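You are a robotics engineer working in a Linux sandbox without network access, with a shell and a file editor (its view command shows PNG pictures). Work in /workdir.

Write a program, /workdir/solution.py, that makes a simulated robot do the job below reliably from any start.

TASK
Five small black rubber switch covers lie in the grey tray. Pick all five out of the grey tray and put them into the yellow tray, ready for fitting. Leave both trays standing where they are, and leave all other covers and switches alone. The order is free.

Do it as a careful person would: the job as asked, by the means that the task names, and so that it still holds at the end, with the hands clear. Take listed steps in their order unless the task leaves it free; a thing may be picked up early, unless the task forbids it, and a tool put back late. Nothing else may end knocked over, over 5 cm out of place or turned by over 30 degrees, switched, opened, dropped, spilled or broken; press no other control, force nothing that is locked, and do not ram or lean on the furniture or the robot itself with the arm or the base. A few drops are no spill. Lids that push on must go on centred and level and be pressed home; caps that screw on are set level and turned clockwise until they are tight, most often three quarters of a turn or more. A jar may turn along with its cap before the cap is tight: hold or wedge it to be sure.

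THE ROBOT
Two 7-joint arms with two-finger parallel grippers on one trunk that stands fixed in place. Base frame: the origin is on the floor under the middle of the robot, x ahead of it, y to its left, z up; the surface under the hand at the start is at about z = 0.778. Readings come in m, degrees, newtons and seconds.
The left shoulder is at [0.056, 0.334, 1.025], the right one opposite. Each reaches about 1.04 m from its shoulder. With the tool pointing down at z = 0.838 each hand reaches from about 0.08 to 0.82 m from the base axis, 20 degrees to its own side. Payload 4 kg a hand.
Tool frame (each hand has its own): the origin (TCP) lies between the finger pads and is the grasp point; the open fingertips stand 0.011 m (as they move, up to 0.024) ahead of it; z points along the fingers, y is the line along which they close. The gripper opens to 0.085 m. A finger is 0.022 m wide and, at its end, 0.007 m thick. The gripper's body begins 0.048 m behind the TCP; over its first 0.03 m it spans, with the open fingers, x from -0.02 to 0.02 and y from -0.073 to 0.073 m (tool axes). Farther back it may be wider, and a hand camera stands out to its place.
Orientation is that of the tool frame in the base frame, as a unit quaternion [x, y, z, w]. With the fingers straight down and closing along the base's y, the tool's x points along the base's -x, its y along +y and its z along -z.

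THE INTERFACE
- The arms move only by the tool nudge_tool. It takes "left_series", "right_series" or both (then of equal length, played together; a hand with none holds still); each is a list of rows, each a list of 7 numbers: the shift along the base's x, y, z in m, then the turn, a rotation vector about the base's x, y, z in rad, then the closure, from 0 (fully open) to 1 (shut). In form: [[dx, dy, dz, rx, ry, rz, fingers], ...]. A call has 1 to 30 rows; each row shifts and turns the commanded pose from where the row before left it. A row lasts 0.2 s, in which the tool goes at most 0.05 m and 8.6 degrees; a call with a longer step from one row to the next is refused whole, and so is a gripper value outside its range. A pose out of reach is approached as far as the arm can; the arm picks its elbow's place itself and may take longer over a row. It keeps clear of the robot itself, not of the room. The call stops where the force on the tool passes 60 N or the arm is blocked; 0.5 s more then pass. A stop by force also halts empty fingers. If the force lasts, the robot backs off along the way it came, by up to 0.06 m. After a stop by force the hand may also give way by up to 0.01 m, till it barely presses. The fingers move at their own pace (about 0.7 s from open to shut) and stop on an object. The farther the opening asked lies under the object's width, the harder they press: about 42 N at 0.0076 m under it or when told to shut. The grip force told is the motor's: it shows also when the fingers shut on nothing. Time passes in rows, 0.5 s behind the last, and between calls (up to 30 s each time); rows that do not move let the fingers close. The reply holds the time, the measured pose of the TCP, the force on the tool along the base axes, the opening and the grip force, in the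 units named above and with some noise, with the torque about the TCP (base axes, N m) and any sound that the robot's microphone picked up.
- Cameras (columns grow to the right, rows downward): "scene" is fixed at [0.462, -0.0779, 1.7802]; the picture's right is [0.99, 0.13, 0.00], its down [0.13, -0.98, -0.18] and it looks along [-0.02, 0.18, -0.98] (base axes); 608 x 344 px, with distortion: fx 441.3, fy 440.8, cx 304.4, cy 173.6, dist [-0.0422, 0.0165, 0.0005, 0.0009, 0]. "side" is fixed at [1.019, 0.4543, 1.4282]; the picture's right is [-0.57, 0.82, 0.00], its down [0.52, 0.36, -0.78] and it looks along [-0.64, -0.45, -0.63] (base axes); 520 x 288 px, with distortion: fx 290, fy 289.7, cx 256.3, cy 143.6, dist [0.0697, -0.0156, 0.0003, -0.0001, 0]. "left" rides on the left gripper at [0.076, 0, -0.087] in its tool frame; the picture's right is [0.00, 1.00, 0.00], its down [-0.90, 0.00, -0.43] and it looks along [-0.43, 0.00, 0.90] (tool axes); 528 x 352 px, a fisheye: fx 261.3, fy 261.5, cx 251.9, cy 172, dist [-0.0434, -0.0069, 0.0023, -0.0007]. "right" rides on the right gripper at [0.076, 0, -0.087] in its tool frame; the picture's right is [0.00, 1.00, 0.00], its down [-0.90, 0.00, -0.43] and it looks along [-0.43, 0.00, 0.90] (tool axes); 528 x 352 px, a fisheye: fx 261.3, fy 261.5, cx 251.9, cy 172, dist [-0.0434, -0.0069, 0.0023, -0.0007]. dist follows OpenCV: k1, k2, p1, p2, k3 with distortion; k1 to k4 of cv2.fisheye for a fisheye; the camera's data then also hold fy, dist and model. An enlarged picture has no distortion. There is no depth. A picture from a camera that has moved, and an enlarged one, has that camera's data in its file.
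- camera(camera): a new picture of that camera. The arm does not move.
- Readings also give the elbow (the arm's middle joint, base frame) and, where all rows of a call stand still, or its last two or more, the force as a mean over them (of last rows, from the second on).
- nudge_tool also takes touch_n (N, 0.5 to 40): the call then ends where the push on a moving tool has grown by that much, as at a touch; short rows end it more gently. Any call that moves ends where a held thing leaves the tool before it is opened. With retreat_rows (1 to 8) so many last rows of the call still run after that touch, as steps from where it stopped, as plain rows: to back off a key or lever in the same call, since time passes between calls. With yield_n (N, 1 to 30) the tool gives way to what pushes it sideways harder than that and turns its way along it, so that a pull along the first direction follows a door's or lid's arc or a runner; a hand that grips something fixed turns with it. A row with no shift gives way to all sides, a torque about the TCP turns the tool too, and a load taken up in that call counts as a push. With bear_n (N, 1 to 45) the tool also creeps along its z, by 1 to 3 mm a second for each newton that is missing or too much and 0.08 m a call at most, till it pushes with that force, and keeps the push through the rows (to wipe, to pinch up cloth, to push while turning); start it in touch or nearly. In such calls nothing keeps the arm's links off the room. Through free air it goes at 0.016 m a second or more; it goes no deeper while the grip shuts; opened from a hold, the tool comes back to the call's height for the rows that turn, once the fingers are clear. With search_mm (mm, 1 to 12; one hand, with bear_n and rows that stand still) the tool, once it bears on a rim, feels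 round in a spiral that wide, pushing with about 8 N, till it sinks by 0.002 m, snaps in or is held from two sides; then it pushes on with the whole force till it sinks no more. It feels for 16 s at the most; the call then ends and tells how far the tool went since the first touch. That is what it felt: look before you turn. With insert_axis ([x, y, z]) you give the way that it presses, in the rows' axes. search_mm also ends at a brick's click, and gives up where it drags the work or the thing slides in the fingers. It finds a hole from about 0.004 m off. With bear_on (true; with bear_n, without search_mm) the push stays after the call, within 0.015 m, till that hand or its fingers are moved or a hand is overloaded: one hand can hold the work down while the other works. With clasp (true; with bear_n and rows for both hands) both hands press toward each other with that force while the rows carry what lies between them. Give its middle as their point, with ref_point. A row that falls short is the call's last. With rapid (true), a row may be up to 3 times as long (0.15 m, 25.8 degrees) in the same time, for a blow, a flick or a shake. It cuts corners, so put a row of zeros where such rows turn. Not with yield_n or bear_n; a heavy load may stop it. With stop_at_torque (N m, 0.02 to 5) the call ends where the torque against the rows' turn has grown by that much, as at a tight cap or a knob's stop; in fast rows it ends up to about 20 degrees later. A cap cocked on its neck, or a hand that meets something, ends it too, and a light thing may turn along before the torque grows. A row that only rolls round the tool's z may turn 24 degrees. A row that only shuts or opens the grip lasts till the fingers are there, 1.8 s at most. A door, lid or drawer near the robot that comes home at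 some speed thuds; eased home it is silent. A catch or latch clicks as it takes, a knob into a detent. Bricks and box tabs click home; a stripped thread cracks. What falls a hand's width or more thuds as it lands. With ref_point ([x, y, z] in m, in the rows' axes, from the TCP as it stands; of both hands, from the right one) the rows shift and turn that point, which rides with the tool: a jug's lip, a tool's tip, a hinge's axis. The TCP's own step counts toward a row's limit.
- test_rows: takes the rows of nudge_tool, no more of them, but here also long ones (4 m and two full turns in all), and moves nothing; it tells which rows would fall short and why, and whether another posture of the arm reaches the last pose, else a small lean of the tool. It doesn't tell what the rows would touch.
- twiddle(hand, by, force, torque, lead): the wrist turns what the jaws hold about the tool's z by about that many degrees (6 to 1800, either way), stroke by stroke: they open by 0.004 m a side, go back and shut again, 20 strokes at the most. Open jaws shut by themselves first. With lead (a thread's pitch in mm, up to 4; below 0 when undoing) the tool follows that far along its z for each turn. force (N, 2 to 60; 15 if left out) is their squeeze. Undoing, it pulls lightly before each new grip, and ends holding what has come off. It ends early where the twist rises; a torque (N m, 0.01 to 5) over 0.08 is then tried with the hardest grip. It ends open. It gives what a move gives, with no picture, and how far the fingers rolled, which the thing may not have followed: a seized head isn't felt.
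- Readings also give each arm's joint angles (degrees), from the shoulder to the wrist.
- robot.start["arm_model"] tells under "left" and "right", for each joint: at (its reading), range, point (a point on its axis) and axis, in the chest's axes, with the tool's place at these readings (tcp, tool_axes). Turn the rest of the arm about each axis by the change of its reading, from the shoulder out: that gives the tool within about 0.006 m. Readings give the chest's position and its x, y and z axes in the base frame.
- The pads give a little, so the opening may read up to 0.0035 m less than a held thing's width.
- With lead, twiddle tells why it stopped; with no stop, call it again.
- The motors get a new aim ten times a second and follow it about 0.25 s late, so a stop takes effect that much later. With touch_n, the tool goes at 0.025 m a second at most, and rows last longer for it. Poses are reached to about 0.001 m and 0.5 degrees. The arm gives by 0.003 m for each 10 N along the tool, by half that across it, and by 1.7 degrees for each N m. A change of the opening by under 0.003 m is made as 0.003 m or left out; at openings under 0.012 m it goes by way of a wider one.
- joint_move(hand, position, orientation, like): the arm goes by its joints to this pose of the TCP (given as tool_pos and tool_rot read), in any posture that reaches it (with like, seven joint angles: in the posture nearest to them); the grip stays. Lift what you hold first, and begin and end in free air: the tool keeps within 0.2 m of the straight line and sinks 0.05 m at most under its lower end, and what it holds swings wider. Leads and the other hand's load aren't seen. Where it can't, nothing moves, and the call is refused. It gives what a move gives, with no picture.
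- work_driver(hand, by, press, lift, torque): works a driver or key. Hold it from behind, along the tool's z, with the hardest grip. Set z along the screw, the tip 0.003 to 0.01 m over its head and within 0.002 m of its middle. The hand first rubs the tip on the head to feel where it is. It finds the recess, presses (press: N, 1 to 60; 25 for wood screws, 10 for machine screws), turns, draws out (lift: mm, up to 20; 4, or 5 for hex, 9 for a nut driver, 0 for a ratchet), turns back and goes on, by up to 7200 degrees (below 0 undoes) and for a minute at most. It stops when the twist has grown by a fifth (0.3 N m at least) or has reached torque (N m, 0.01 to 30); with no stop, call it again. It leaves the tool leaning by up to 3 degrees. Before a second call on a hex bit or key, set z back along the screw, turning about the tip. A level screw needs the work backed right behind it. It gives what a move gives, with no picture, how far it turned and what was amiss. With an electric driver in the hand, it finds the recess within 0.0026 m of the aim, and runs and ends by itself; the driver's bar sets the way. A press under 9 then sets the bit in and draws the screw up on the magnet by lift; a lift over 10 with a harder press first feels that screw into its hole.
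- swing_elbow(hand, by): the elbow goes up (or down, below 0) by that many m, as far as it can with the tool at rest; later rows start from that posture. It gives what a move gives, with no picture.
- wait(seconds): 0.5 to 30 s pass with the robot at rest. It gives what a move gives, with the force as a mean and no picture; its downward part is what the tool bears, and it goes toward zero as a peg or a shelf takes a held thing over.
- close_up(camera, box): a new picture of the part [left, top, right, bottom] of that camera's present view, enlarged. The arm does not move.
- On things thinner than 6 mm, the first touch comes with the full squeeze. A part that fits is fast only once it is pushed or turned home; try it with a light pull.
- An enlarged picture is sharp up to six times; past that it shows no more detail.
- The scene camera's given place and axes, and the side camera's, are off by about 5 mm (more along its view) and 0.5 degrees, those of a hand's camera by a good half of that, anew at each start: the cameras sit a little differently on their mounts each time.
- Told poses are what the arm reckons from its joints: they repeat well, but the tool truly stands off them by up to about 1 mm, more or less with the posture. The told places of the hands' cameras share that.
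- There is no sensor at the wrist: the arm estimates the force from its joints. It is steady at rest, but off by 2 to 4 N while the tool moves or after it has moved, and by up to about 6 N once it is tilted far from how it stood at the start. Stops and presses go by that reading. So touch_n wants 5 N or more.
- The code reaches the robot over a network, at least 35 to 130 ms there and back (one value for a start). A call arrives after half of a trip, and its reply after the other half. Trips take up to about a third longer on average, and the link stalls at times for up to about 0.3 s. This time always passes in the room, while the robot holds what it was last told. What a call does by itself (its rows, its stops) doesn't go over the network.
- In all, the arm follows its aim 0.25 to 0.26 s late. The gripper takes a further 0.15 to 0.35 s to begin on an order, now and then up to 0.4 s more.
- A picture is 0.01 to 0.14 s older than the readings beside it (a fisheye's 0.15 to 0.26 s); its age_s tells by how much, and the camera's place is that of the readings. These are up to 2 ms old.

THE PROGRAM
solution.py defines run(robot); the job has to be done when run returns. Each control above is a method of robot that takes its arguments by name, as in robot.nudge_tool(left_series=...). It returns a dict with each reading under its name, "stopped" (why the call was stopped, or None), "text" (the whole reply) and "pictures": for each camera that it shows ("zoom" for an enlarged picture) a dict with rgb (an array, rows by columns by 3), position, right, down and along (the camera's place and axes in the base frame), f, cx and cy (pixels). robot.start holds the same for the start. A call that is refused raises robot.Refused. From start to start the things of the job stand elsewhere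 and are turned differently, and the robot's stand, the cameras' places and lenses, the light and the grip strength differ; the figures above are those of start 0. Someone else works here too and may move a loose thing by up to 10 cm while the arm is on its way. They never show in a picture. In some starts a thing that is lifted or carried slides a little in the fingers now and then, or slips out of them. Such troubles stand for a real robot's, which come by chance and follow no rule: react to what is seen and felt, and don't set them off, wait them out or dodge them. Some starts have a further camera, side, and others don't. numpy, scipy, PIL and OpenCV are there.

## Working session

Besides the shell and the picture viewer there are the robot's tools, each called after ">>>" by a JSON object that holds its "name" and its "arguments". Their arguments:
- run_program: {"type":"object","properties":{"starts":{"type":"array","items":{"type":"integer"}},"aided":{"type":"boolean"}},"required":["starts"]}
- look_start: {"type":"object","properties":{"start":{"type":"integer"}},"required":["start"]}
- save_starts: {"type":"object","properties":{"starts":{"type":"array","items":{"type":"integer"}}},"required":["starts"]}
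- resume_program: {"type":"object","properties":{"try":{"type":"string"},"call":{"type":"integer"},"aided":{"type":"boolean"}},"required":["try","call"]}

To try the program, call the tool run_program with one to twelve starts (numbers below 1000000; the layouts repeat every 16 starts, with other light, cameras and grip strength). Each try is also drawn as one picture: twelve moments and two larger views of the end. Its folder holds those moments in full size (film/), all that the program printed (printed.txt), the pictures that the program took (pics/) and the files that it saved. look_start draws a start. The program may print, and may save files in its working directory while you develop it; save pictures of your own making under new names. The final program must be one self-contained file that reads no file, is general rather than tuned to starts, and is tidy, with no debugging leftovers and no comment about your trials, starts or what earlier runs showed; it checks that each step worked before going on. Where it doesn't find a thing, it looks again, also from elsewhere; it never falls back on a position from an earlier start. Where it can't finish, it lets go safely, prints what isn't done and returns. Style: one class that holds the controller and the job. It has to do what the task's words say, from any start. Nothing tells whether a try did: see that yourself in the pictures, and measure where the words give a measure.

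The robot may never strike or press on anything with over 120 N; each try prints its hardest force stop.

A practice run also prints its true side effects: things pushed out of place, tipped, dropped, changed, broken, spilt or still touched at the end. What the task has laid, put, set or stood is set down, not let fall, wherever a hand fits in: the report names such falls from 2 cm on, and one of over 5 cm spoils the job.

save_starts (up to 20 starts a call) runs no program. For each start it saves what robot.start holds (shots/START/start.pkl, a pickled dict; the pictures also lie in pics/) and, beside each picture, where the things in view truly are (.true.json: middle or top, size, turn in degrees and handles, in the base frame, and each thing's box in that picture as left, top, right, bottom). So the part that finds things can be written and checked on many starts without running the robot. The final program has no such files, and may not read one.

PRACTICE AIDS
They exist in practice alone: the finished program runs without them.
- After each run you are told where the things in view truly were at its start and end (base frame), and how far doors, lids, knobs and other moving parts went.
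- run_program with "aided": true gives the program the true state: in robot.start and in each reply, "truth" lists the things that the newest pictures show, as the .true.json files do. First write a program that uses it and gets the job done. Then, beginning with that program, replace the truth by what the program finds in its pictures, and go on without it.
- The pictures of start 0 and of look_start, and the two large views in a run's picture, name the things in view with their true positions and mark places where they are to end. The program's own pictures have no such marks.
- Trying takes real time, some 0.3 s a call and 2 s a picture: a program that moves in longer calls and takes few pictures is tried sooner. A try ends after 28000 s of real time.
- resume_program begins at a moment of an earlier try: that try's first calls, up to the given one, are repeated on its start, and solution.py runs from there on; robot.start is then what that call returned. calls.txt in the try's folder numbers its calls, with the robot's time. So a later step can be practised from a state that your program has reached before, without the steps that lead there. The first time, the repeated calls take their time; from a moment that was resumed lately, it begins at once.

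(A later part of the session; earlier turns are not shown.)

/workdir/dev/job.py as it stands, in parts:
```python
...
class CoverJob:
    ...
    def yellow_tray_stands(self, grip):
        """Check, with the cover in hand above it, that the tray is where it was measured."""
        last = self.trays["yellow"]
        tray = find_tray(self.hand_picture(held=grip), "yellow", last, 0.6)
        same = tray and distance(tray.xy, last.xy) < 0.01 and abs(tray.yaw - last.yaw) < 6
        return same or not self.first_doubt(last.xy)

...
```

```bash
cd /workdir && cat dev/tail.py dev/build.sh dev/util.py; ls runs
```

```text
# ---- development logging ----
import pickle as _pk, functools as _ft, time as _tm
np.set_printoptions(precision=4, suppress=True, linewidth=170)
_LOG = open('log.txt', 'w'); _PICS = []
def _log(*a): print(*a, file=_LOG, flush=True)
def _g(g): return 'grip at %s turn %d lean %d w %.3f op %.3f h %.4f gap %.4f merit %.4f cover %s %.0f up %d' % (g.at, g.turn, g.lean, g.width, g.opening, g.height, g.gap, g.merit, g.cover.xy, g.cover.yaw, g.cover.upright)
class _Spy:
    def __init__(s, r): s.r = r; s.start = r.start; s.Refused = r.Refused; s.n = 0; s.last = r.start; s.truth = None; s.job = None
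    def __getattr__(s, name):
        def call(**kw):
            s.n += 1
            out = getattr(s.r, name)(**kw)
            if name in ('camera', 'close_up'):
                s.truth = out.get('truth')
                _PICS.append(dict(n=s.n, tag=s.job._tag, pic=list(out['pictures'].values())[0], truth=s.truth, offset=s.job.camera_offset, cur={k: v for k, v in s.last.items() if k not in ('pictures', 'truth')}))
            else:
                s.last = out; h = s.job.hand
                extra = [l[:90] for l in out['text'].split('\n') if l and not l.startswith(('left_', 'right_', 'chest', 'time', 'left joints', 'right joints'))]
                _log('   ', s.n, s.job._tag, out['time'], out[h + '_tool_pos'], 'F', out[h + '_contact_force'], 'w', out[h + '_gripper_width'], 'j', np.round(out[h + '_joint angles']).astype(int).tolist(), extra or '')
            return out
        return call
def _wrap(name, fmt):
    f = getattr(CoverJob, name)
    def g(self, *a, **k):
        old = self._tag; self._tag = name
        r = f(self, *a, **k); self._tag = old
        _log(self.robot.n, name, fmt(self, a, r)); return r
    setattr(CoverJob, name, g)
def _err(self, c):
    T = [t for t in (self.robot.truth or []) if t['name'] == 'new rubber cover']
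    if not T: return ''
    t = min(T, key=lambda t: distance(c.xy, t['centre'][:2]))
    return 'err %s dyaw %.0f tilt %s' % (np.round((c.xy - t['centre'][:2]) * 1000, 1), (c.yaw - t['yaw'] + 180) % 360 - 180, t['tilt'])
def _ins(s, a, r):
    t = s.trays[a[0]]
    return '%s %s %.1f score %.2f cam %s %.2f' % (a[0], t.xy, t.yaw, t.score, np.round(s.camera_offset * 1000, 1), s.camera_trust) + ''.join('\n      %s %.0f up %d half %s sc %.2f %s' % (in_frame(t, c.xy), c.yaw - t.yaw, c.upright, c.half, getattr(c, 'score', 0), _err(s, c)) for c in r)
CoverJob._tag = ''
_wrap('inspect', _ins)
_wrap('survey', lambda s, a, r: '%s %s foreign %s' % (s.hand, {k: (t.xy, round(t.yaw)) for k, t in s.trays.items()}, [(f.xy, f.half, f.upright) for f in s.foreign]))
_wrap('plan', lambda s, a, r: '%s -> %s' % (_g(r[0]), r[1]))
_wrap('strays_near', lambda s, a, r: '%s %s others %s' % (a[0], [(c.xy, round(c.yaw), c.half, c.upright, _err(s, c)) for c in r[0]], [(c.xy, c.half) for c in r[1]]))
for _n in ('take', 'deliver', 'shift', 'still_there', 'yellow_tray_stands', 'first_doubt', 'set_down'): _wrap(_n, lambda s, a, r: 'RESULT %s' % r)
def run(robot):
    spy = _Spy(robot); job = spy.job = CoverJob(spy)
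    try: job.run()
    finally: _pk.dump(_PICS, open('log.pkl', 'wb'))
    print('calls', spy.n, 'time', spy.last['time'], 'leads', len(job.leads), 'misses', len(job.misses), 'doubts', len(job.doubts))
#!/bin/sh
cd /workdir
cat dev/vision.py dev/job.py > dev/main.py
if [ "$1" = final ]; then cp dev/main.py solution.py; else cat dev/main.py dev/tail.py $1 > solution.py; fi
python -m py_compile solution.py
import numpy as np, cv2, pickle, glob, json
from scipy.spatial.transform import Rotation as Rot
np.set_printoptions(precision=4, suppress=True, linewidth=170)
def load(pattern, tags):
    out=[]
    for r in sorted(glob.glob(pattern)):
        for i,e in enumerate(pickle.load(open(r+'/log.pkl','rb'))):
            if e['tag'] in tags: e['run']=r.split('/')[-1]; e['i']=i; out.append(e)
    return out
def tile(ims,cols,path):
    H=max(i.shape[0] for i in ims); W=max(i.shape[1] for i in ims)
    ims=[np.pad(i if i.ndim==3 else np.dstack([i]*3),((0,H-i.shape[0]),(0,W-i.shape[1]),(0,0))) for i in ims]
    while len(ims)%cols: ims.append(ims[0]*0)
    cv2.imwrite(path,np.vstack([np.hstack(ims[i:i+cols]) for i in range(0,len(ims),cols)])[:,:,::-1])
def trays_of(run):
    T={}
    for e in pickle.load(open('runs/'+run+'/log.pkl','rb'))[:6]:
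        for t in e['truth']:
            if 'tray' in t['name']: T.setdefault(t['name'],t)
    return list(T.values())
def rp(p):
    import vision as V
    return V.read_picture({'pictures':{'a':p}},'a')
_off={}
def calibrated(e,opening=None):
    import vision as V
    if e['run'] not in _off:
        g=[x for x in pickle.load(open('runs/'+e['run']+'/log.pkl','rb')) if x['tag']=='greyz'][0]
        o,q=V.camera_offset(rp(g['pic'])); _off[e['run']]=o if q>0.8 else np.zeros(3)
    pic=rp(e['pic']); tcp,ax=V.tool_in_picture(pic); pic.position=pic.position+ax@_off[e['run']]
    V.blank_out(pic,[tcp+f@ax.T for f in V.finger_solids(e['cur']['left_gripper_width'])])
    return pic
def show(pic): return np.clip(np.nan_to_num(pic.rgb,nan=0.0)*230+np.isnan(pic.rgb)*[120,0,120],0,255).astype(np.uint8)
def draw(im,pic,c,z,col):
    import vision as V
    P=V.from_frame(c,np.array([[1,1],[-1,1],[-1,-1],[1,-1],[1.3,0]])*getattr(c,'half',V.TRAY_HALF))
    cv2.polylines(im,[V.project(pic,V.at_height(P,z)).round().astype(np.int32)],True,col,1)
def newpic(e,opening=None):
    import vision as V
    pic=rp(e['pic'])
    if e['pic']['rgb'].shape[1]==528:
        tcp,ax=V.tool_in_picture(pic); pic.position=pic.position+ax@e['offset']
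        V.blank_out(pic,[tcp+f@ax.T for f in V.finger_solids(e['cur']['left_gripper_width'])])
    return pic
002_start0
003_start0
004_start0
005_start0
006_start0
006_start1
006_start2
007_start10
007_start12
007_start13
007_start15
007_start3
007_start4
007_start5
007_start6
007_start7
007_start8
008_start1
008_start8
```

```bash
cd /workdir && sed -i 's/find_tray(self.hand_picture(held=grip), "yellow", last, 0.6)/find_tray(self.hand_picture(held=grip), "yellow", last, 0.5)/' dev/job.py && dev/build.sh && wc -l solution.py
```

```text
951 solution.py
```

>>> {"name": "run_program", "arguments": {"starts": [1,8,0,3], "aided": true}}

```text
start 1: the program ran to its end; ended at 247 s after 141 calls; force stops 0; side effects: none; picture: runs/009_start1/film.png
truly, at the start (base frame, m): new rubber cover middle [0.656, 0.033, 0.79], turned -133.0 degrees; yellow rework tray middle [0.416, 0.007, 0.8], turned -116.0 degrees; new rubber cover middle [0.67, 0.085, 0.79], turned -135.0 degrees; new rubber cover middle [0.612, 0.02, 0.79], turned -133.0 degrees; new rubber cover middle [0.707, 0.048, 0.79], turned -135.0 degrees; new rubber cover middle [0.649, -0.022, 0.79], turned -135.0 degrees; grey counting tray middle [0.665, 0.043, 0.8], turned -135.0 degrees
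truly, at the end (base frame, m): new rubber cover middle [0.372, -0.019, 0.79], turned 154.0 degrees; yellow rework tray middle [0.416, 0.007, 0.8], turned -116.0 degrees; new rubber cover middle [0.43, -0.025, 0.79], turned 154.0 degrees; new rubber cover middle [0.391, 0.019, 0.79], turned 153.0 degrees; new rubber cover middle [0.462, 0.016, 0.79], turned -115.0 degrees; new rubber cover middle [0.41, 0.057, 0.79], turned 154.0 degrees; parts scale tare button middle [0.562, -0.385, 0.799], slid to -0.0 (shut 0.0, open 0.002); parts scale middle [0.661, -0.406, 0.789], turned -135.0 degrees
truly, parts that move: parts scale tare button slides from 0 (shut) to 2 (open) mm: -0 at the start, -0 to -0 on the way, -0 at the end; count reset button slides from 0 (shut) to 4 (open) mm: -0 at the start, -0 to -0 on the way, -0 at the end; start button slides from 0 (shut) to 4 (open) mm: -0 at the start, -0 to -0 on the way, -0 at the end; tester's air valve turns from 0 (shut) to 90 (open) degrees: 90 at the start, 90 to 90 on the way, 90 at the end; cover's boot slides from 0 (shut) to 4 (open) mm: 0 at the start, 0 to 0 on the way, 0 at the end
Done: all 5 covers lie in the yellow tray.
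calls 141 time 246.8 leads 0 misses 0 doubts 0

start 8: the program ran to its end; ended at 285 s after 141 calls; force stops 0; side effects: none; picture: runs/009_start8/film.png
truly, at the start (base frame, m): new rubber cover middle [0.726, 0.103, 0.79], turned -133.0 degrees; yellow rework tray middle [0.537, 0.0, 0.8], turned -11.0 degrees; new rubber cover middle [0.741, 0.156, 0.79], turned -135.0 degrees; new rubber cover middle [0.682, 0.091, 0.79], turned -133.0 degrees; new rubber cover middle [0.778, 0.119, 0.79], turned -135.0 degrees; new rubber cover middle [0.72, 0.048, 0.79], turned -135.0 degrees; green OK tray middle [0.718, -0.103, 0.802], turned -135.0 degrees; grey counting tray middle [0.735, 0.113, 0.8], turned -135.0 degrees; parts scale tare button middle [0.632, -0.314, 0.799], slid to -0.0 (shut 0.0, open 0.002)
truly, at the end (base frame, m): new rubber cover middle [0.572, -0.035, 0.79], turned 79.0 degrees; yellow rework tray middle [0.536, 0.0, 0.8], turned -11.0 degrees; new rubber cover middle [0.522, 0.031, 0.79], turned 79.0 degrees; new rubber cover middle [0.563, 0.023, 0.79], turned 79.0 degrees; new rubber cover middle [0.49, -0.018, 0.79], turned 79.0 degrees; new rubber cover middle [0.533, -0.026, 0.79], turned 79.0 degrees; parts scale tare button middle [0.632, -0.314, 0.799], slid to -0.0 (shut 0.0, open 0.002)
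truly, parts that move: parts scale tare button slides from 0 (shut) to 2 (open) mm: -0 at the start, -0 to -0 on the way, -0 at the end; count reset button slides from 0 (shut) to 4 (open) mm: -0 at the start, -0 to -0 on the way, -0 at the end; tester's air valve turns from 0 (shut) to 90 (open) degrees: 90 at the start, 90 to 90 on the way, 90 at the end; tester's power switch turns from 0 (shut) to 90 (open) degrees: 90 at the start, 90 to 90 on the way, 90 at the end; cover's boot slides from 0 (shut) to 4 (open) mm: 0 at the start, 0 to 0 on the way, 0 at the end
Done: all 5 covers lie in the yellow tray.
calls 141 time 285.3 leads 0 misses 0 doubts 0

start 0: the program ran to its end; ended at 260 s after 141 calls; force stops 0; side effects: none; picture: runs/009_start0/film.png
truly, at the start (base frame, m): new rubber cover middle [0.726, 0.103, 0.79], turned -133.0 degrees; yellow rework tray middle [0.396, -0.003, 0.8], turned 50.0 degrees; new rubber cover middle [0.741, 0.156, 0.79], turned -135.0 degrees; new rubber cover middle [0.682, 0.091, 0.79], turned -133.0 degrees; new rubber cover middle [0.778, 0.119, 0.79], turned -135.0 degrees; new rubber cover middle [0.72, 0.049, 0.79], turned -135.0 degrees; grey counting tray middle [0.735, 0.113, 0.8], turned -135.0 degrees
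truly, at the end (base frame, m): new rubber cover middle [0.35, -0.02, 0.79], turned 141.0 degrees; yellow rework tray middle [0.397, -0.004, 0.8], turned 50.0 degrees; new rubber cover middle [0.429, 0.007, 0.79], turned -130.0 degrees; new rubber cover middle [0.404, -0.038, 0.79], turned 140.0 degrees; new rubber cover middle [0.403, 0.045, 0.79], turned 140.0 degrees; new rubber cover middle [0.376, 0.013, 0.79], turned 140.0 degrees; parts scale tare button middle [0.632, -0.314, 0.799], slid to -0.0 (shut 0.0, open 0.002)
truly, parts that move: parts scale tare button slides from 0 (shut) to 2 (open) mm: -0 at the start, -0 to -0 on the way, -0 at the end; count reset button slides from 0 (shut) to 4 (open) mm: -0 at the start, -0 to -0 on the way, -0 at the end; start button slides from 0 (shut) to 4 (open) mm: -0 at the start, -0 to -0 on the way, -0 at the end; tester's air valve turns from 0 (shut) to 90 (open) degrees: 90 at the start, 90 to 90 on the way, 90 at the end; tester's power switch turns from 0 (shut) to 90 (open) degrees: 90 at the start, 90 to 90 on the way, 90 at the end; cover's boot slides from 0 (shut) to 4 (open) mm: 0 at the start, 0 to 2.7 on the way, 0 at the end
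Done: all 5 covers lie in the yellow tray.
calls 141 time 259.6 leads 0 misses 0 doubts 0

start 3: the program ran to its end; ended at 285 s after 141 calls; force stops 0; side effects: none; picture: runs/009_start3/film.png
truly, at the start (base frame, m): new rubber cover middle [0.691, 0.068, 0.79], turned -133.0 degrees; yellow rework tray middle [0.438, -0.089, 0.8], turned -36.0 degrees; new rubber cover middle [0.706, 0.121, 0.79], turned -135.0 degrees; new rubber cover middle [0.647, 0.055, 0.79], turned -133.0 degrees; new rubber cover middle [0.743, 0.084, 0.79], turned -135.0 degrees; new rubber cover middle [0.684, 0.013, 0.79], turned -135.0 degrees; parts scale tare button middle [0.597, -0.349, 0.799], slid to -0.0 (shut 0.0, open 0.002); green OK tray middle [0.682, -0.138, 0.802], turned -135.0 degrees; tester's air valve middle [0.85, -0.221, 0.968], turned to 90.0 degrees (shut 0.0, open 90.0); parts scale middle [0.697, -0.371, 0.789], turned -135.0 degrees; count reset button middle [0.905, -0.177, 0.968], slid to -0.0 (shut 0.0, open 0.004); grey counting tray middle [0.7, 0.078, 0.8], turned -135.0 degrees
truly, at the end (base frame, m): new rubber cover middle [0.459, -0.134, 0.79], turned 54.0 degrees; yellow rework tray middle [0.438, -0.089, 0.8], turned -36.0 degrees; new rubber cover middle [0.439, -0.053, 0.79], turned 55.0 degrees; new rubber cover middle [0.473, -0.078, 0.79], turned 54.0 degrees; new rubber cover middle [0.391, -0.084, 0.79], turned 54.0 degrees; new rubber cover middle [0.424, -0.109, 0.79], turned 53.0 degrees; parts scale tare button middle [0.597, -0.349, 0.799], slid to -0.0 (shut 0.0, open 0.002); cover's boot middle [0.451, -0.145, 0.8], slid to 0.0 (shut 0.0, open 0.004)
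truly, parts that move: parts scale tare button slides from 0 (shut) to 2 (open) mm: -0 at the start, -0 to -0 on the way, -0 at the end; tester's air valve turns from 0 (shut) to 90 (open) degrees: 90 at the start, 90 to 90 on the way, 90 at the end; count reset button slides from 0 (shut) to 4 (open) mm: -0 at the start, -0 to -0 on the way, -0 at the end; start button slides from 0 (shut) to 4 (open) mm: -0 at the start, -0 to -0 on the way, -0 at the end; tester's power switch turns from 0 (shut) to 90 (open) degrees: 90 at the start, 90 to 90 on the way, 90 at the end; cover's boot slides from 0 (shut) to 4 (open) mm: 0 at the start, 0 to 0 on the way, 0 at the end
Done: all 5 covers lie in the yellow tray.
calls 141 time 284.9 leads 0 misses 0 doubts 0
```

View /workdir/runs/009_start0/film.png

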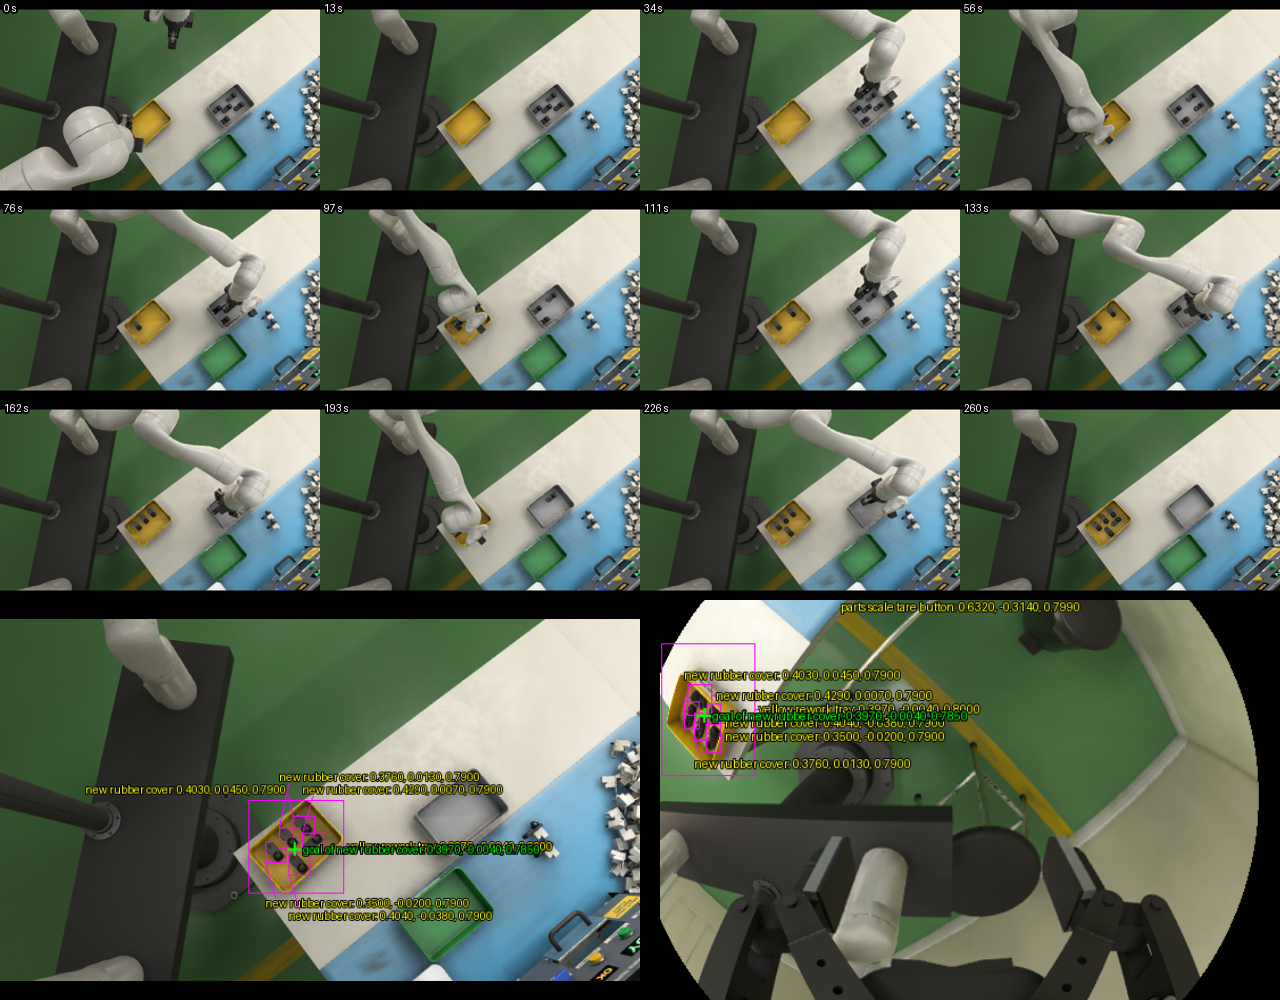

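```bash
cd /workdir && grep -v '^    [0-9]' runs/009_start0/log.txt | cut -c1-200; grep -n "heard" runs/009_start0/log.txt | cut -c1-250
```

```text
7 survey left {'green': (array([ 0.718, -0.096]), 45), 'grey': (array([0.733 , 0.1182]), 45), 'yellow': (array([0.395 , 0.0008]), 50)} foreign [(array([0.9164, 0.0606]), array([0.0213, 0.0108]), False
9 inspect grey [0.7355 0.1127] 45.0 score 0.70 cam [ 4.4  2.7 -0.4] 0.89
      [-0.0137 -0.0011] 182 up 1 half [0.025 0.011] sc 0.89 err [ 0.6 -0.8] dyaw -0 tilt 0
      [ 0.0338 -0.0265] 179 up 1 half [0.025 0.011] sc 0.88 err [ 0.1 -1.1] dyaw -1 tilt 0
      [-0.0572 -0.0349] 180 up 1 half [0.025 0.011] sc 0.85 err [-0.2 -1.4] dyaw -0 tilt 0
      [-0.0537  0.0213] 182 up 1 half [0.025 0.011] sc 0.75 err [ 0.5 -1.1] dyaw -0 tilt 0
      [0.0335 0.025 ] 178 up 1 half [0.025 0.011] sc 0.64 err [ 0.5 -1.9] dyaw -2 tilt 0
11 inspect yellow [ 0.3955 -0.0038] 49.8 score 0.95 cam [ 4.4  2.7 -0.4] 0.89
13 inspect grey [0.735  0.1125] 44.5 score 0.72 cam [ 4.4  2.7 -0.4] 0.89
      [-0.0137 -0.0011] 182 up 1 half [0.025 0.011] sc 0.89 err [ 0.  -0.9] dyaw -1 tilt 0
      [ 0.034  -0.0266] 179 up 1 half [0.025 0.011] sc 0.88 err [-0.1 -1.6] dyaw -1 tilt 0
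      [-0.0571 -0.035 ] 179 up 1 half [0.025 0.011] sc 0.86 err [-1.2 -1.5] dyaw -1 tilt 0
      [-0.0538  0.0213] 181 up 1 half [0.025 0.011] sc 0.77 err [-0.2 -1. ] dyaw -1 tilt 0
      [0.0337 0.0251] 178 up 1 half [0.025 0.011] sc 0.65 err [ 0.5 -2. ] dyaw -2 tilt 0
13 plan grip at [-0.004  0.   ] turn 0 lean 0 w 0.022 op 0.036 h 0.0012 gap 0.0070 merit 0.0053 cover [0.726  0.1021] 226 up 1 -> None
15 still_there RESULT True
17 take RESULT True
20 yellow_tray_stands RESULT True
24 set_down RESULT True
24 deliver RESULT True
27 inspect yellow [ 0.3957 -0.004 ] 49.8 score 0.94 cam [ 4.4  2.7 -0.4] 0.89
      [-0.0425  0.0251] 90 up 1 half [0.025 0.011] sc 0.75 err [ 0.1 -1.3] dyaw -1 tilt 0
29 inspect grey [0.7358 0.113 ] 44.8 score 0.66 cam [ 4.4  2.7 -0.4] 0.89
      [ 0.0337 -0.0266] 179 up 1 half [0.025 0.011] sc 0.89 err [ 0.4 -1.1] dyaw -1 tilt 0
      [-0.0571 -0.0353] 179 up 1 half [0.025 0.011] sc 0.86 err [ 0.1 -0.3] dyaw -1 tilt 0
      [-0.0539  0.021 ] 182 up 1 half [0.025 0.011] sc 0.75 err [-0.3 -0.1] dyaw -0 tilt 0
      [0.0332 0.0249] 178 up 1 half [0.025 0.011] sc 0.63 err [ 0.8 -2. ] dyaw -2 tilt 0
29 plan grip at [-0.014  0.   ] turn 270 lean -12 w 0.010 op 0.024 h 0.0140 gap 0.0070 merit 0.0069 cover [0.7784 0.1179] 224 up 1 -> [  0.7334   0.1029 224.25  ]
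31 still_there RESULT True
33 take RESULT True
37 shift RESULT None
40 inspect grey [0.736  0.1127] 44.8 score 0.70 cam [ 4.4  2.7 -0.4] 0.89
      [-0.0082 -0.0056] 180 up 1 half [0.025 0.011] sc 0.90 err [ 0.1 -1. ] dyaw -0 tilt 0
      [-0.0573 -0.0349] 179 up 1 half [0.025 0.011] sc 0.86 err [ 0.  -0.4] dyaw -1 tilt 0
      [-0.054   0.0214] 182 up 1 half [0.025 0.011] sc 0.76 err [-0.4 -1.1] dyaw -0 tilt 0
      [0.0333 0.0254] 178 up 1 half [0.025 0.011] sc 0.65 err [-0.2 -1.8] dyaw -2 tilt 0
40 plan grip at [0.002 0.   ] turn 0 lean -3 w 0.022 op 0.036 h 0.0018 gap 0.0070 merit 0.0050 cover [0.7341 0.103 ] 225 up 1 -> None
42 still_there RESULT True
44 take RESULT True
47 yellow_tray_stands RESULT True
51 set_down RESULT True
51 deliver RESULT True
54 inspect yellow [ 0.3955 -0.004 ] 49.8 score 0.95 cam [ 4.4  2.7 -0.4] 0.89
      [-0.0424  0.025 ] 91 up 1 half [0.025 0.011] sc 0.76 err [-1.  -1.3] dyaw -0 tilt 0
      [0.0415 0.026 ] 91 up 1 half [0.025 0.011] sc 0.75 err [ 0.4 -1.5] dyaw 0 tilt 0
56 inspect grey [0.7365 0.1117] 45.0 score 0.70 cam [ 4.4  2.7 -0.4] 0.89
      [-0.0572 -0.0346] 179 up 1 half [0.025 0.011] sc 0.86 err [-0.5 -1.1] dyaw -1 tilt 0
      [-0.0537  0.0217] 182 up 1 half [0.025 0.011] sc 0.77 err [ 0.1 -0.9] dyaw -0 tilt 0
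      [0.0336 0.0255] 178 up 1 half [0.025 0.011] sc 0.65 err [ 0.3 -1.5] dyaw -2 tilt 0
56 plan grip at [-0.014  0.   ] turn 270 lean -6 w 0.010 op 0.024 h 0.0140 gap 0.0070 merit 0.0069 cover [0.7205 0.0469] 224 up 1 -> [  0.7355   0.1019 224.25  ]
58 still_there RESULT True
60 take RESULT True
64 shift RESULT None
67 inspect grey [0.7358 0.111 ] 44.8 score 0.68 cam [ 4.4  2.7 -0.4] 0.89
      [-0.0073 -0.007 ] 181 up 1 half [0.025 0.011] sc 0.90 err [-0.5 -1.1] dyaw -1 tilt 0
      [-0.0538  0.0216] 182 up 1 half [0.025 0.011] sc 0.75 err [ 0.4 -1.6] dyaw -0 tilt 0
      [0.0333 0.0254] 178 up 1 half [0.025 0.011] sc 0.64 err [ 0.5 -2.5] dyaw -2 tilt 0
67 plan grip at [0.002 0.   ] turn 0 lean -3 w 0.022 op 0.036 h 0.0018 gap 0.0066 merit 0.0050 cover [0.7355 0.1009] 225 up 1 -> None
69 still_there RESULT True
71 take RESULT True
74 yellow_tray_stands RESULT True
78 set_down RESULT True
78 deliver RESULT True
81 inspect yellow [ 0.3963 -0.0047] 49.8 score 0.93 cam [ 4.4  2.7 -0.4] 0.89
      [-0.0003  0.0265] 89 up 1 half [0.025 0.011] sc 0.85 err [-0.1 -1.9] dyaw -1 tilt 0
      [-0.0423  0.025 ] 91 up 1 half [0.025 0.011] sc 0.74 err [-0.1 -1. ] dyaw -0 tilt 0
      [0.0415 0.0259] 91 up 1 half [0.025 0.011] sc 0.71 err [ 0.3 -1.4] dyaw 0 tilt 0
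83 inspect grey [0.736  0.1115] 44.8 score 0.63 cam [ 4.4  2.7 -0.4] 0.89
      [-0.0541  0.0213] 182 up 1 half [0.025 0.011] sc 0.75 err [-0.4 -0.5] dyaw -0 tilt 0
      [0.0329 0.0251] 178 up 1 half [0.025 0.011] sc 0.63 err [-0.4 -1.5] dyaw -2 tilt 0
83 plan grip at [-0.014  0.   ] turn 0 lean 0 w 0.010 op 0.024 h 0.0140 gap 0.0070 merit 0.0069 cover [0.6826 0.0885] 226 up 1 -> [  0.6926   0.0885 226.5   ]
85 still_there RESULT True
87 take RESULT True
91 shift RESULT None
94 inspect grey [0.7358 0.1112] 44.8 score 0.62 cam [ 4.4  2.7 -0.4] 0.89
      [-0.0472  0.0141] 181 up 1 half [0.025 0.011] sc 0.82 err [ 0.4 -1. ] dyaw 0 tilt 0
      [0.0332 0.025 ] 179 up 1 half [0.025 0.011] sc 0.63 err [-0.4 -1.6] dyaw -2 tilt 0
94 plan grip at [0.002 0.   ] turn 0 lean 0 w 0.022 op 0.036 h 0.0012 gap 0.0066 merit 0.0059 cover [0.6924 0.088 ] 226 up 1 -> None
96 still_there RESULT True
98 take RESULT True
101 yellow_tray_stands RESULT True
105 set_down RESULT True
105 deliver RESULT True
108 inspect yellow [ 0.3963 -0.0045] 49.8 score 0.93 cam [ 4.4  2.7 -0.4] 0.89
      [-0.0211 -0.0281] 90 up 1 half [0.025 0.011] sc 0.90 err [ 0.1 -0.8] dyaw -0 tilt 0
      [-0.0003  0.0265] 90 up 1 half [0.025 0.011] sc 0.86 err [-0.1 -1.6] dyaw -0 tilt 0
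      [-0.0423  0.0249] 91 up 1 half [0.025 0.011] sc 0.75 err [ 0.  -0.7] dyaw -0 tilt 0
      [0.0416 0.0259] 91 up 1 half [0.025 0.011] sc 0.71 err [ 0.3 -1. ] dyaw 0 tilt 0
110 inspect grey [0.7358 0.1112] 44.8 score 0.63 cam [ 4.4  2.7 -0.4] 0.89
      [0.033  0.0252] 178 up 1 half [0.025 0.011] sc 0.63 err [-0.6 -1.6] dyaw -2 tilt 0
110 plan grip at [-0.014  0.   ] turn 240 lean -3 w 0.010 op 0.024 h 0.0140 gap 0.0064 merit 0.0069 cover [0.7414 0.1524] 223 up 1 -> [  0.7364   0.1324 223.125 ]
112 still_there RESULT True
114 take RESULT True
118 shift RESULT None
121 inspect grey [0.7363 0.1117] 44.8 score 0.64 cam [ 4.4  2.7 -0.4] 0.89
      [0.0117 0.0201] 166 up 1 half [0.025 0.011] sc 0.82 err [ 0.4 -1.8] dyaw 0 tilt 0
121 plan grip at [0. 0.] turn 270 lean 0 w 0.050 op 0.064 h 0.0012 gap 0.0070 merit 0.0039 cover [0.7304 0.1342] 210 up 1 -> None
123 still_there RESULT True
125 take RESULT True
128 yellow_tray_stands RESULT True
132 set_down RESULT True
132 deliver RESULT True
135 inspect yellow [ 0.3963 -0.005 ] 49.8 score 0.94 cam [ 4.4  2.7 -0.4] 0.89
      [-0.0212 -0.0282] 89 up 1 half [0.025 0.011] sc 0.90 err [ 0.1 -1.4] dyaw -1 tilt 0
      [ 0.0294 -0.0174] 179 up 1 half [0.025 0.011] sc 0.89 err [-0.5 -0.7] dyaw -1 tilt 0
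      [-0.0003  0.0264] 90 up 1 half [0.025 0.011] sc 0.86 err [-0.1 -1.2] dyaw -0 tilt 0
      [-0.0423  0.0249] 90 up 1 half [0.025 0.011] sc 0.76 err [ 0.  -1.2] dyaw -1 tilt 0
      [0.0415 0.0259] 91 up 1 half [0.025 0.011] sc 0.71 err [ 0.3 -1.6] dyaw 0 tilt 0
137 inspect grey [0.7358 0.1117] 45.0 score 0.66 cam [ 4.4  2.7 -0.4] 0.89
139 inspect yellow [ 0.3965 -0.0052] 49.8 score 0.95 cam [ 4.4  2.7 -0.4] 0.89
      [ 0.0294 -0.0172] 179 up 1 half [0.025 0.011] sc 0.90 err [-0.4 -0.9] dyaw -1 tilt 0
      [-0.0213 -0.0281] 90 up 1 half [0.025 0.011] sc 0.89 err [ 0.3 -1.6] dyaw -0 tilt 0
      [-0.0002  0.0266] 89 up 1 half [0.025 0.011] sc 0.85 err [ 0.  -1.2] dyaw -1 tilt 0
      [-0.0424  0.025 ] 91 up 1 half [0.025 0.011] sc 0.75 err [ 0.  -1.5] dyaw -1 tilt 0
      [0.0415 0.0262] 91 up 1 half [0.025 0.011] sc 0.70 err [ 0.3 -1.6] dyaw 0 tilt 0
182:    118 shift 220.5 [0.7463, 0.1438, 0.8213] F [-1.1, -0.6, 0.2] w 0.0168 j [7, 71, -31, 30, 27, 81, 55] ['heard: click']
```

```bash
cd /workdir && sed -n '172,184p' runs/009_start0/log.txt | cut -c1-220; for s in 1 8 3; do echo == $s; grep -E ' plan |heard|stopped|changed' runs/009_start$s/log.txt | cut -c1-190; done
```

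```text
      [0.033  0.0252] 178 up 1 half [0.025 0.011] sc 0.63 err [-0.6 -1.6] dyaw -2 tilt 0
110 plan grip at [-0.014  0.   ] turn 240 lean -3 w 0.010 op 0.024 h 0.0140 gap 0.0064 merit 0.0069 cover [0.7414 0.1524] 223 up 1 -> [  0.7364   0.1324 223.125 ]
    111 take 209.8 [0.7512, 0.1625, 0.8608] F [-0.8, -0.3, -0.3] w 0.024 j [7, 71, -32, 23, 27, 88, 58] 
112 still_there RESULT True
    113 take 212.7 [0.7507, 0.1636, 0.8202] F [-0.6, -0.4, 0.3] w 0.024 j [6, 72, -31, 28, 27, 82, 57] 
    114 take 214.4 [0.7508, 0.1635, 0.8205] F [-0.4, -0.4, 0.7] w 0.0103 j [6, 72, -31, 28, 27, 82, 57] 
114 take RESULT True
    115 shift 215.6 [0.7513, 0.1636, 0.8234] F [-0.7, -0.1, 0.0] w 0.0103 j [6, 71, -31, 29, 27, 82, 57] 
    116 shift 217.6 [0.7465, 0.1426, 0.8232] F [-0.6, -0.5, -0.8] w 0.0103 j [8, 72, -31, 28, 27, 83, 55] 
    117 shift 218.9 [0.7468, 0.1438, 0.822] F [-0.4, -0.1, 2.1] w 0.0092 j [8, 71, -31, 29, 27, 81, 55] 
    118 shift 220.5 [0.7463, 0.1438, 0.8213] F [-1.1, -0.6, 0.2] w 0.0168 j [7, 71, -31, 30, 27, 81, 55] ['heard: click']
118 shift RESULT None
    119 inspect 221.8 [0.7465, 0.1438, 0.8604] F [0.2, -0.2, -1.1] w 0.0168 j [9, 70, -31, 24, 26, 88, 56] 
== 1
13 plan grip at [-0.004  0.   ] turn 0 lean 0 w 0.022 op 0.036 h 0.0012 gap 0.0070 merit 0.0053 cover [0.6561 0.0331] 227 up 1 -> None
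29 plan grip at [-0.014  0.   ] turn 270 lean -3 w 0.010 op 0.024 h 0.0140 gap 0.0070 merit 0.0069 cover [0.7074 0.049 ] 224 up 1 -> [  0.6924   0.049  224.25  ]
40 plan grip at [0. 0.] turn 270 lean 0 w 0.050 op 0.064 h 0.0012 gap 0.0070 merit 0.0039 cover [0.6921 0.0499] 224 up 1 -> None
56 plan grip at [-0.014  0.   ] turn 270 lean 0 w 0.010 op 0.024 h 0.0140 gap 0.0070 merit 0.0069 cover [ 0.649  -0.0215] 224 up 1 -> [  0.669    0.0285 224.25  ]
67 plan grip at [0.002 0.   ] turn 0 lean 0 w 0.022 op 0.036 h 0.0012 gap 0.0063 merit 0.0059 cover [0.67   0.0284] 225 up 1 -> None
83 plan grip at [-0.014  0.   ] turn 0 lean 0 w 0.010 op 0.024 h 0.0140 gap 0.0070 merit 0.0069 cover [0.6126 0.0211] 226 up 1 -> [  0.6226   0.0211 226.5   ]
94 plan grip at [0.002 0.   ] turn 0 lean 0 w 0.022 op 0.036 h 0.0012 gap 0.0066 merit 0.0059 cover [0.6222 0.0211] 226 up 1 -> None
110 plan grip at [-0.014  0.   ] turn 240 lean 0 w 0.010 op 0.024 h 0.0140 gap 0.0064 merit 0.0069 cover [0.6698 0.0854] 224 up 1 -> [  0.6748   0.0754 223.5   ]
121 plan grip at [0.002 0.   ] turn 0 lean 0 w 0.022 op 0.036 h 0.0012 gap 0.0059 merit 0.0057 cover [0.6751 0.0759] 224 up 1 -> None
    131 set_down 231.3 [0.428, -0.0239, 0.8077] F [0.8, 1.7, 0.7] w 0.0223 j [31, 45, -21, 91, 20, 48, -33] ['stopped in row 6 (left hand): the force on the tool changed by as much as was as
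== 8
13 plan grip at [-0.004  0.   ] turn 0 lean 0 w 0.022 op 0.036 h 0.0012 gap 0.0069 merit 0.0053 cover [0.7279 0.1036] 227 up 1 -> None
29 plan grip at [-0.014  0.   ] turn 270 lean -12 w 0.010 op 0.024 h 0.0140 gap 0.0070 merit 0.0069 cover [0.7794 0.1194] 225 up 1 -> [  0.7344   0.1044 224.625 ]
40 plan grip at [0.002 0.   ] turn 0 lean -3 w 0.022 op 0.036 h 0.0018 gap 0.0070 merit 0.0050 cover [0.7352 0.1046] 225 up 1 -> None
56 plan grip at [-0.014  0.   ] turn 270 lean -6 w 0.010 op 0.024 h 0.0140 gap 0.0070 merit 0.0069 cover [0.7222 0.0484] 225 up 1 -> [  0.7372   0.1034 224.625 ]
67 plan grip at [0.002 0.   ] turn 0 lean -6 w 0.022 op 0.036 h 0.0023 gap 0.0067 merit 0.0041 cover [0.7387 0.1029] 226 up 1 -> None
83 plan grip at [-0.014  0.   ] turn 0 lean 0 w 0.010 op 0.024 h 0.0140 gap 0.0070 merit 0.0069 cover [0.6851 0.0896] 227 up 1 -> [  0.6951   0.0846 227.375 ]
94 plan grip at [0.002 0.   ] turn 0 lean 0 w 0.022 op 0.036 h 0.0012 gap 0.0070 merit 0.0059 cover [0.6964 0.0845] 227 up 1 -> None
110 plan grip at [-0.014  0.   ] turn 270 lean -3 w 0.010 op 0.024 h 0.0140 gap 0.0070 merit 0.0069 cover [0.745  0.1536] 224 up 1 -> [  0.735    0.1236 224.25  ]
121 plan grip at [0.002 0.   ] turn 0 lean 0 w 0.022 op 0.036 h 0.0012 gap 0.0070 merit 0.0059 cover [0.7352 0.1245] 226 up 1 -> None
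== 3
13 plan grip at [-0.004  0.   ] turn 0 lean 0 w 0.022 op 0.036 h 0.0012 gap 0.0070 merit 0.0053 cover [0.6926 0.0685] 227 up 1 -> None
29 plan grip at [-0.014  0.   ] turn 270 lean -6 w 0.010 op 0.024 h 0.0140 gap 0.0070 merit 0.0069 cover [0.7443 0.0848] 225 up 1 -> [  0.7193   0.0748 224.625 ]
40 plan grip at [0.002 0.   ] turn 0 lean 0 w 0.022 op 0.036 h 0.0012 gap 0.0046 merit 0.0045 cover [0.7195 0.0745] 225 up 1 -> None
56 plan grip at [-0.014  0.   ] turn 270 lean 0 w 0.010 op 0.024 h 0.0140 gap 0.0070 merit 0.0069 cover [0.6867 0.014 ] 225 up 1 -> [  0.7067   0.064  224.625 ]
67 plan grip at [0.002 0.   ] turn 0 lean 0 w 0.022 op 0.036 h 0.0012 gap 0.0066 merit 0.0059 cover [0.7076 0.0648] 225 up 1 -> None
83 plan grip at [-0.014  0.   ] turn 0 lean 0 w 0.010 op 0.024 h 0.0140 gap 0.0070 merit 0.0069 cover [0.65   0.0568] 227 up 1 -> [  0.66     0.0568 226.875 ]
94 plan grip at [0.002 0.   ] turn 0 lean 0 w 0.022 op 0.036 h 0.0012 gap 0.0061 merit 0.0059 cover [0.6604 0.0568] 227 up 1 -> None
110 plan grip at [-0.014  0.   ] turn 240 lean 0 w 0.010 op 0.024 h 0.0140 gap 0.0063 merit 0.0069 cover [0.7089 0.1219] 224 up 1 -> [  0.7189   0.1119 223.875 ]
121 plan grip at [0.002 0.   ] turn 0 lean 0 w 0.022 op 0.036 h 0.0012 gap 0.0070 merit 0.0059 cover [0.7201 0.1125] 224 up 1 -> None
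```

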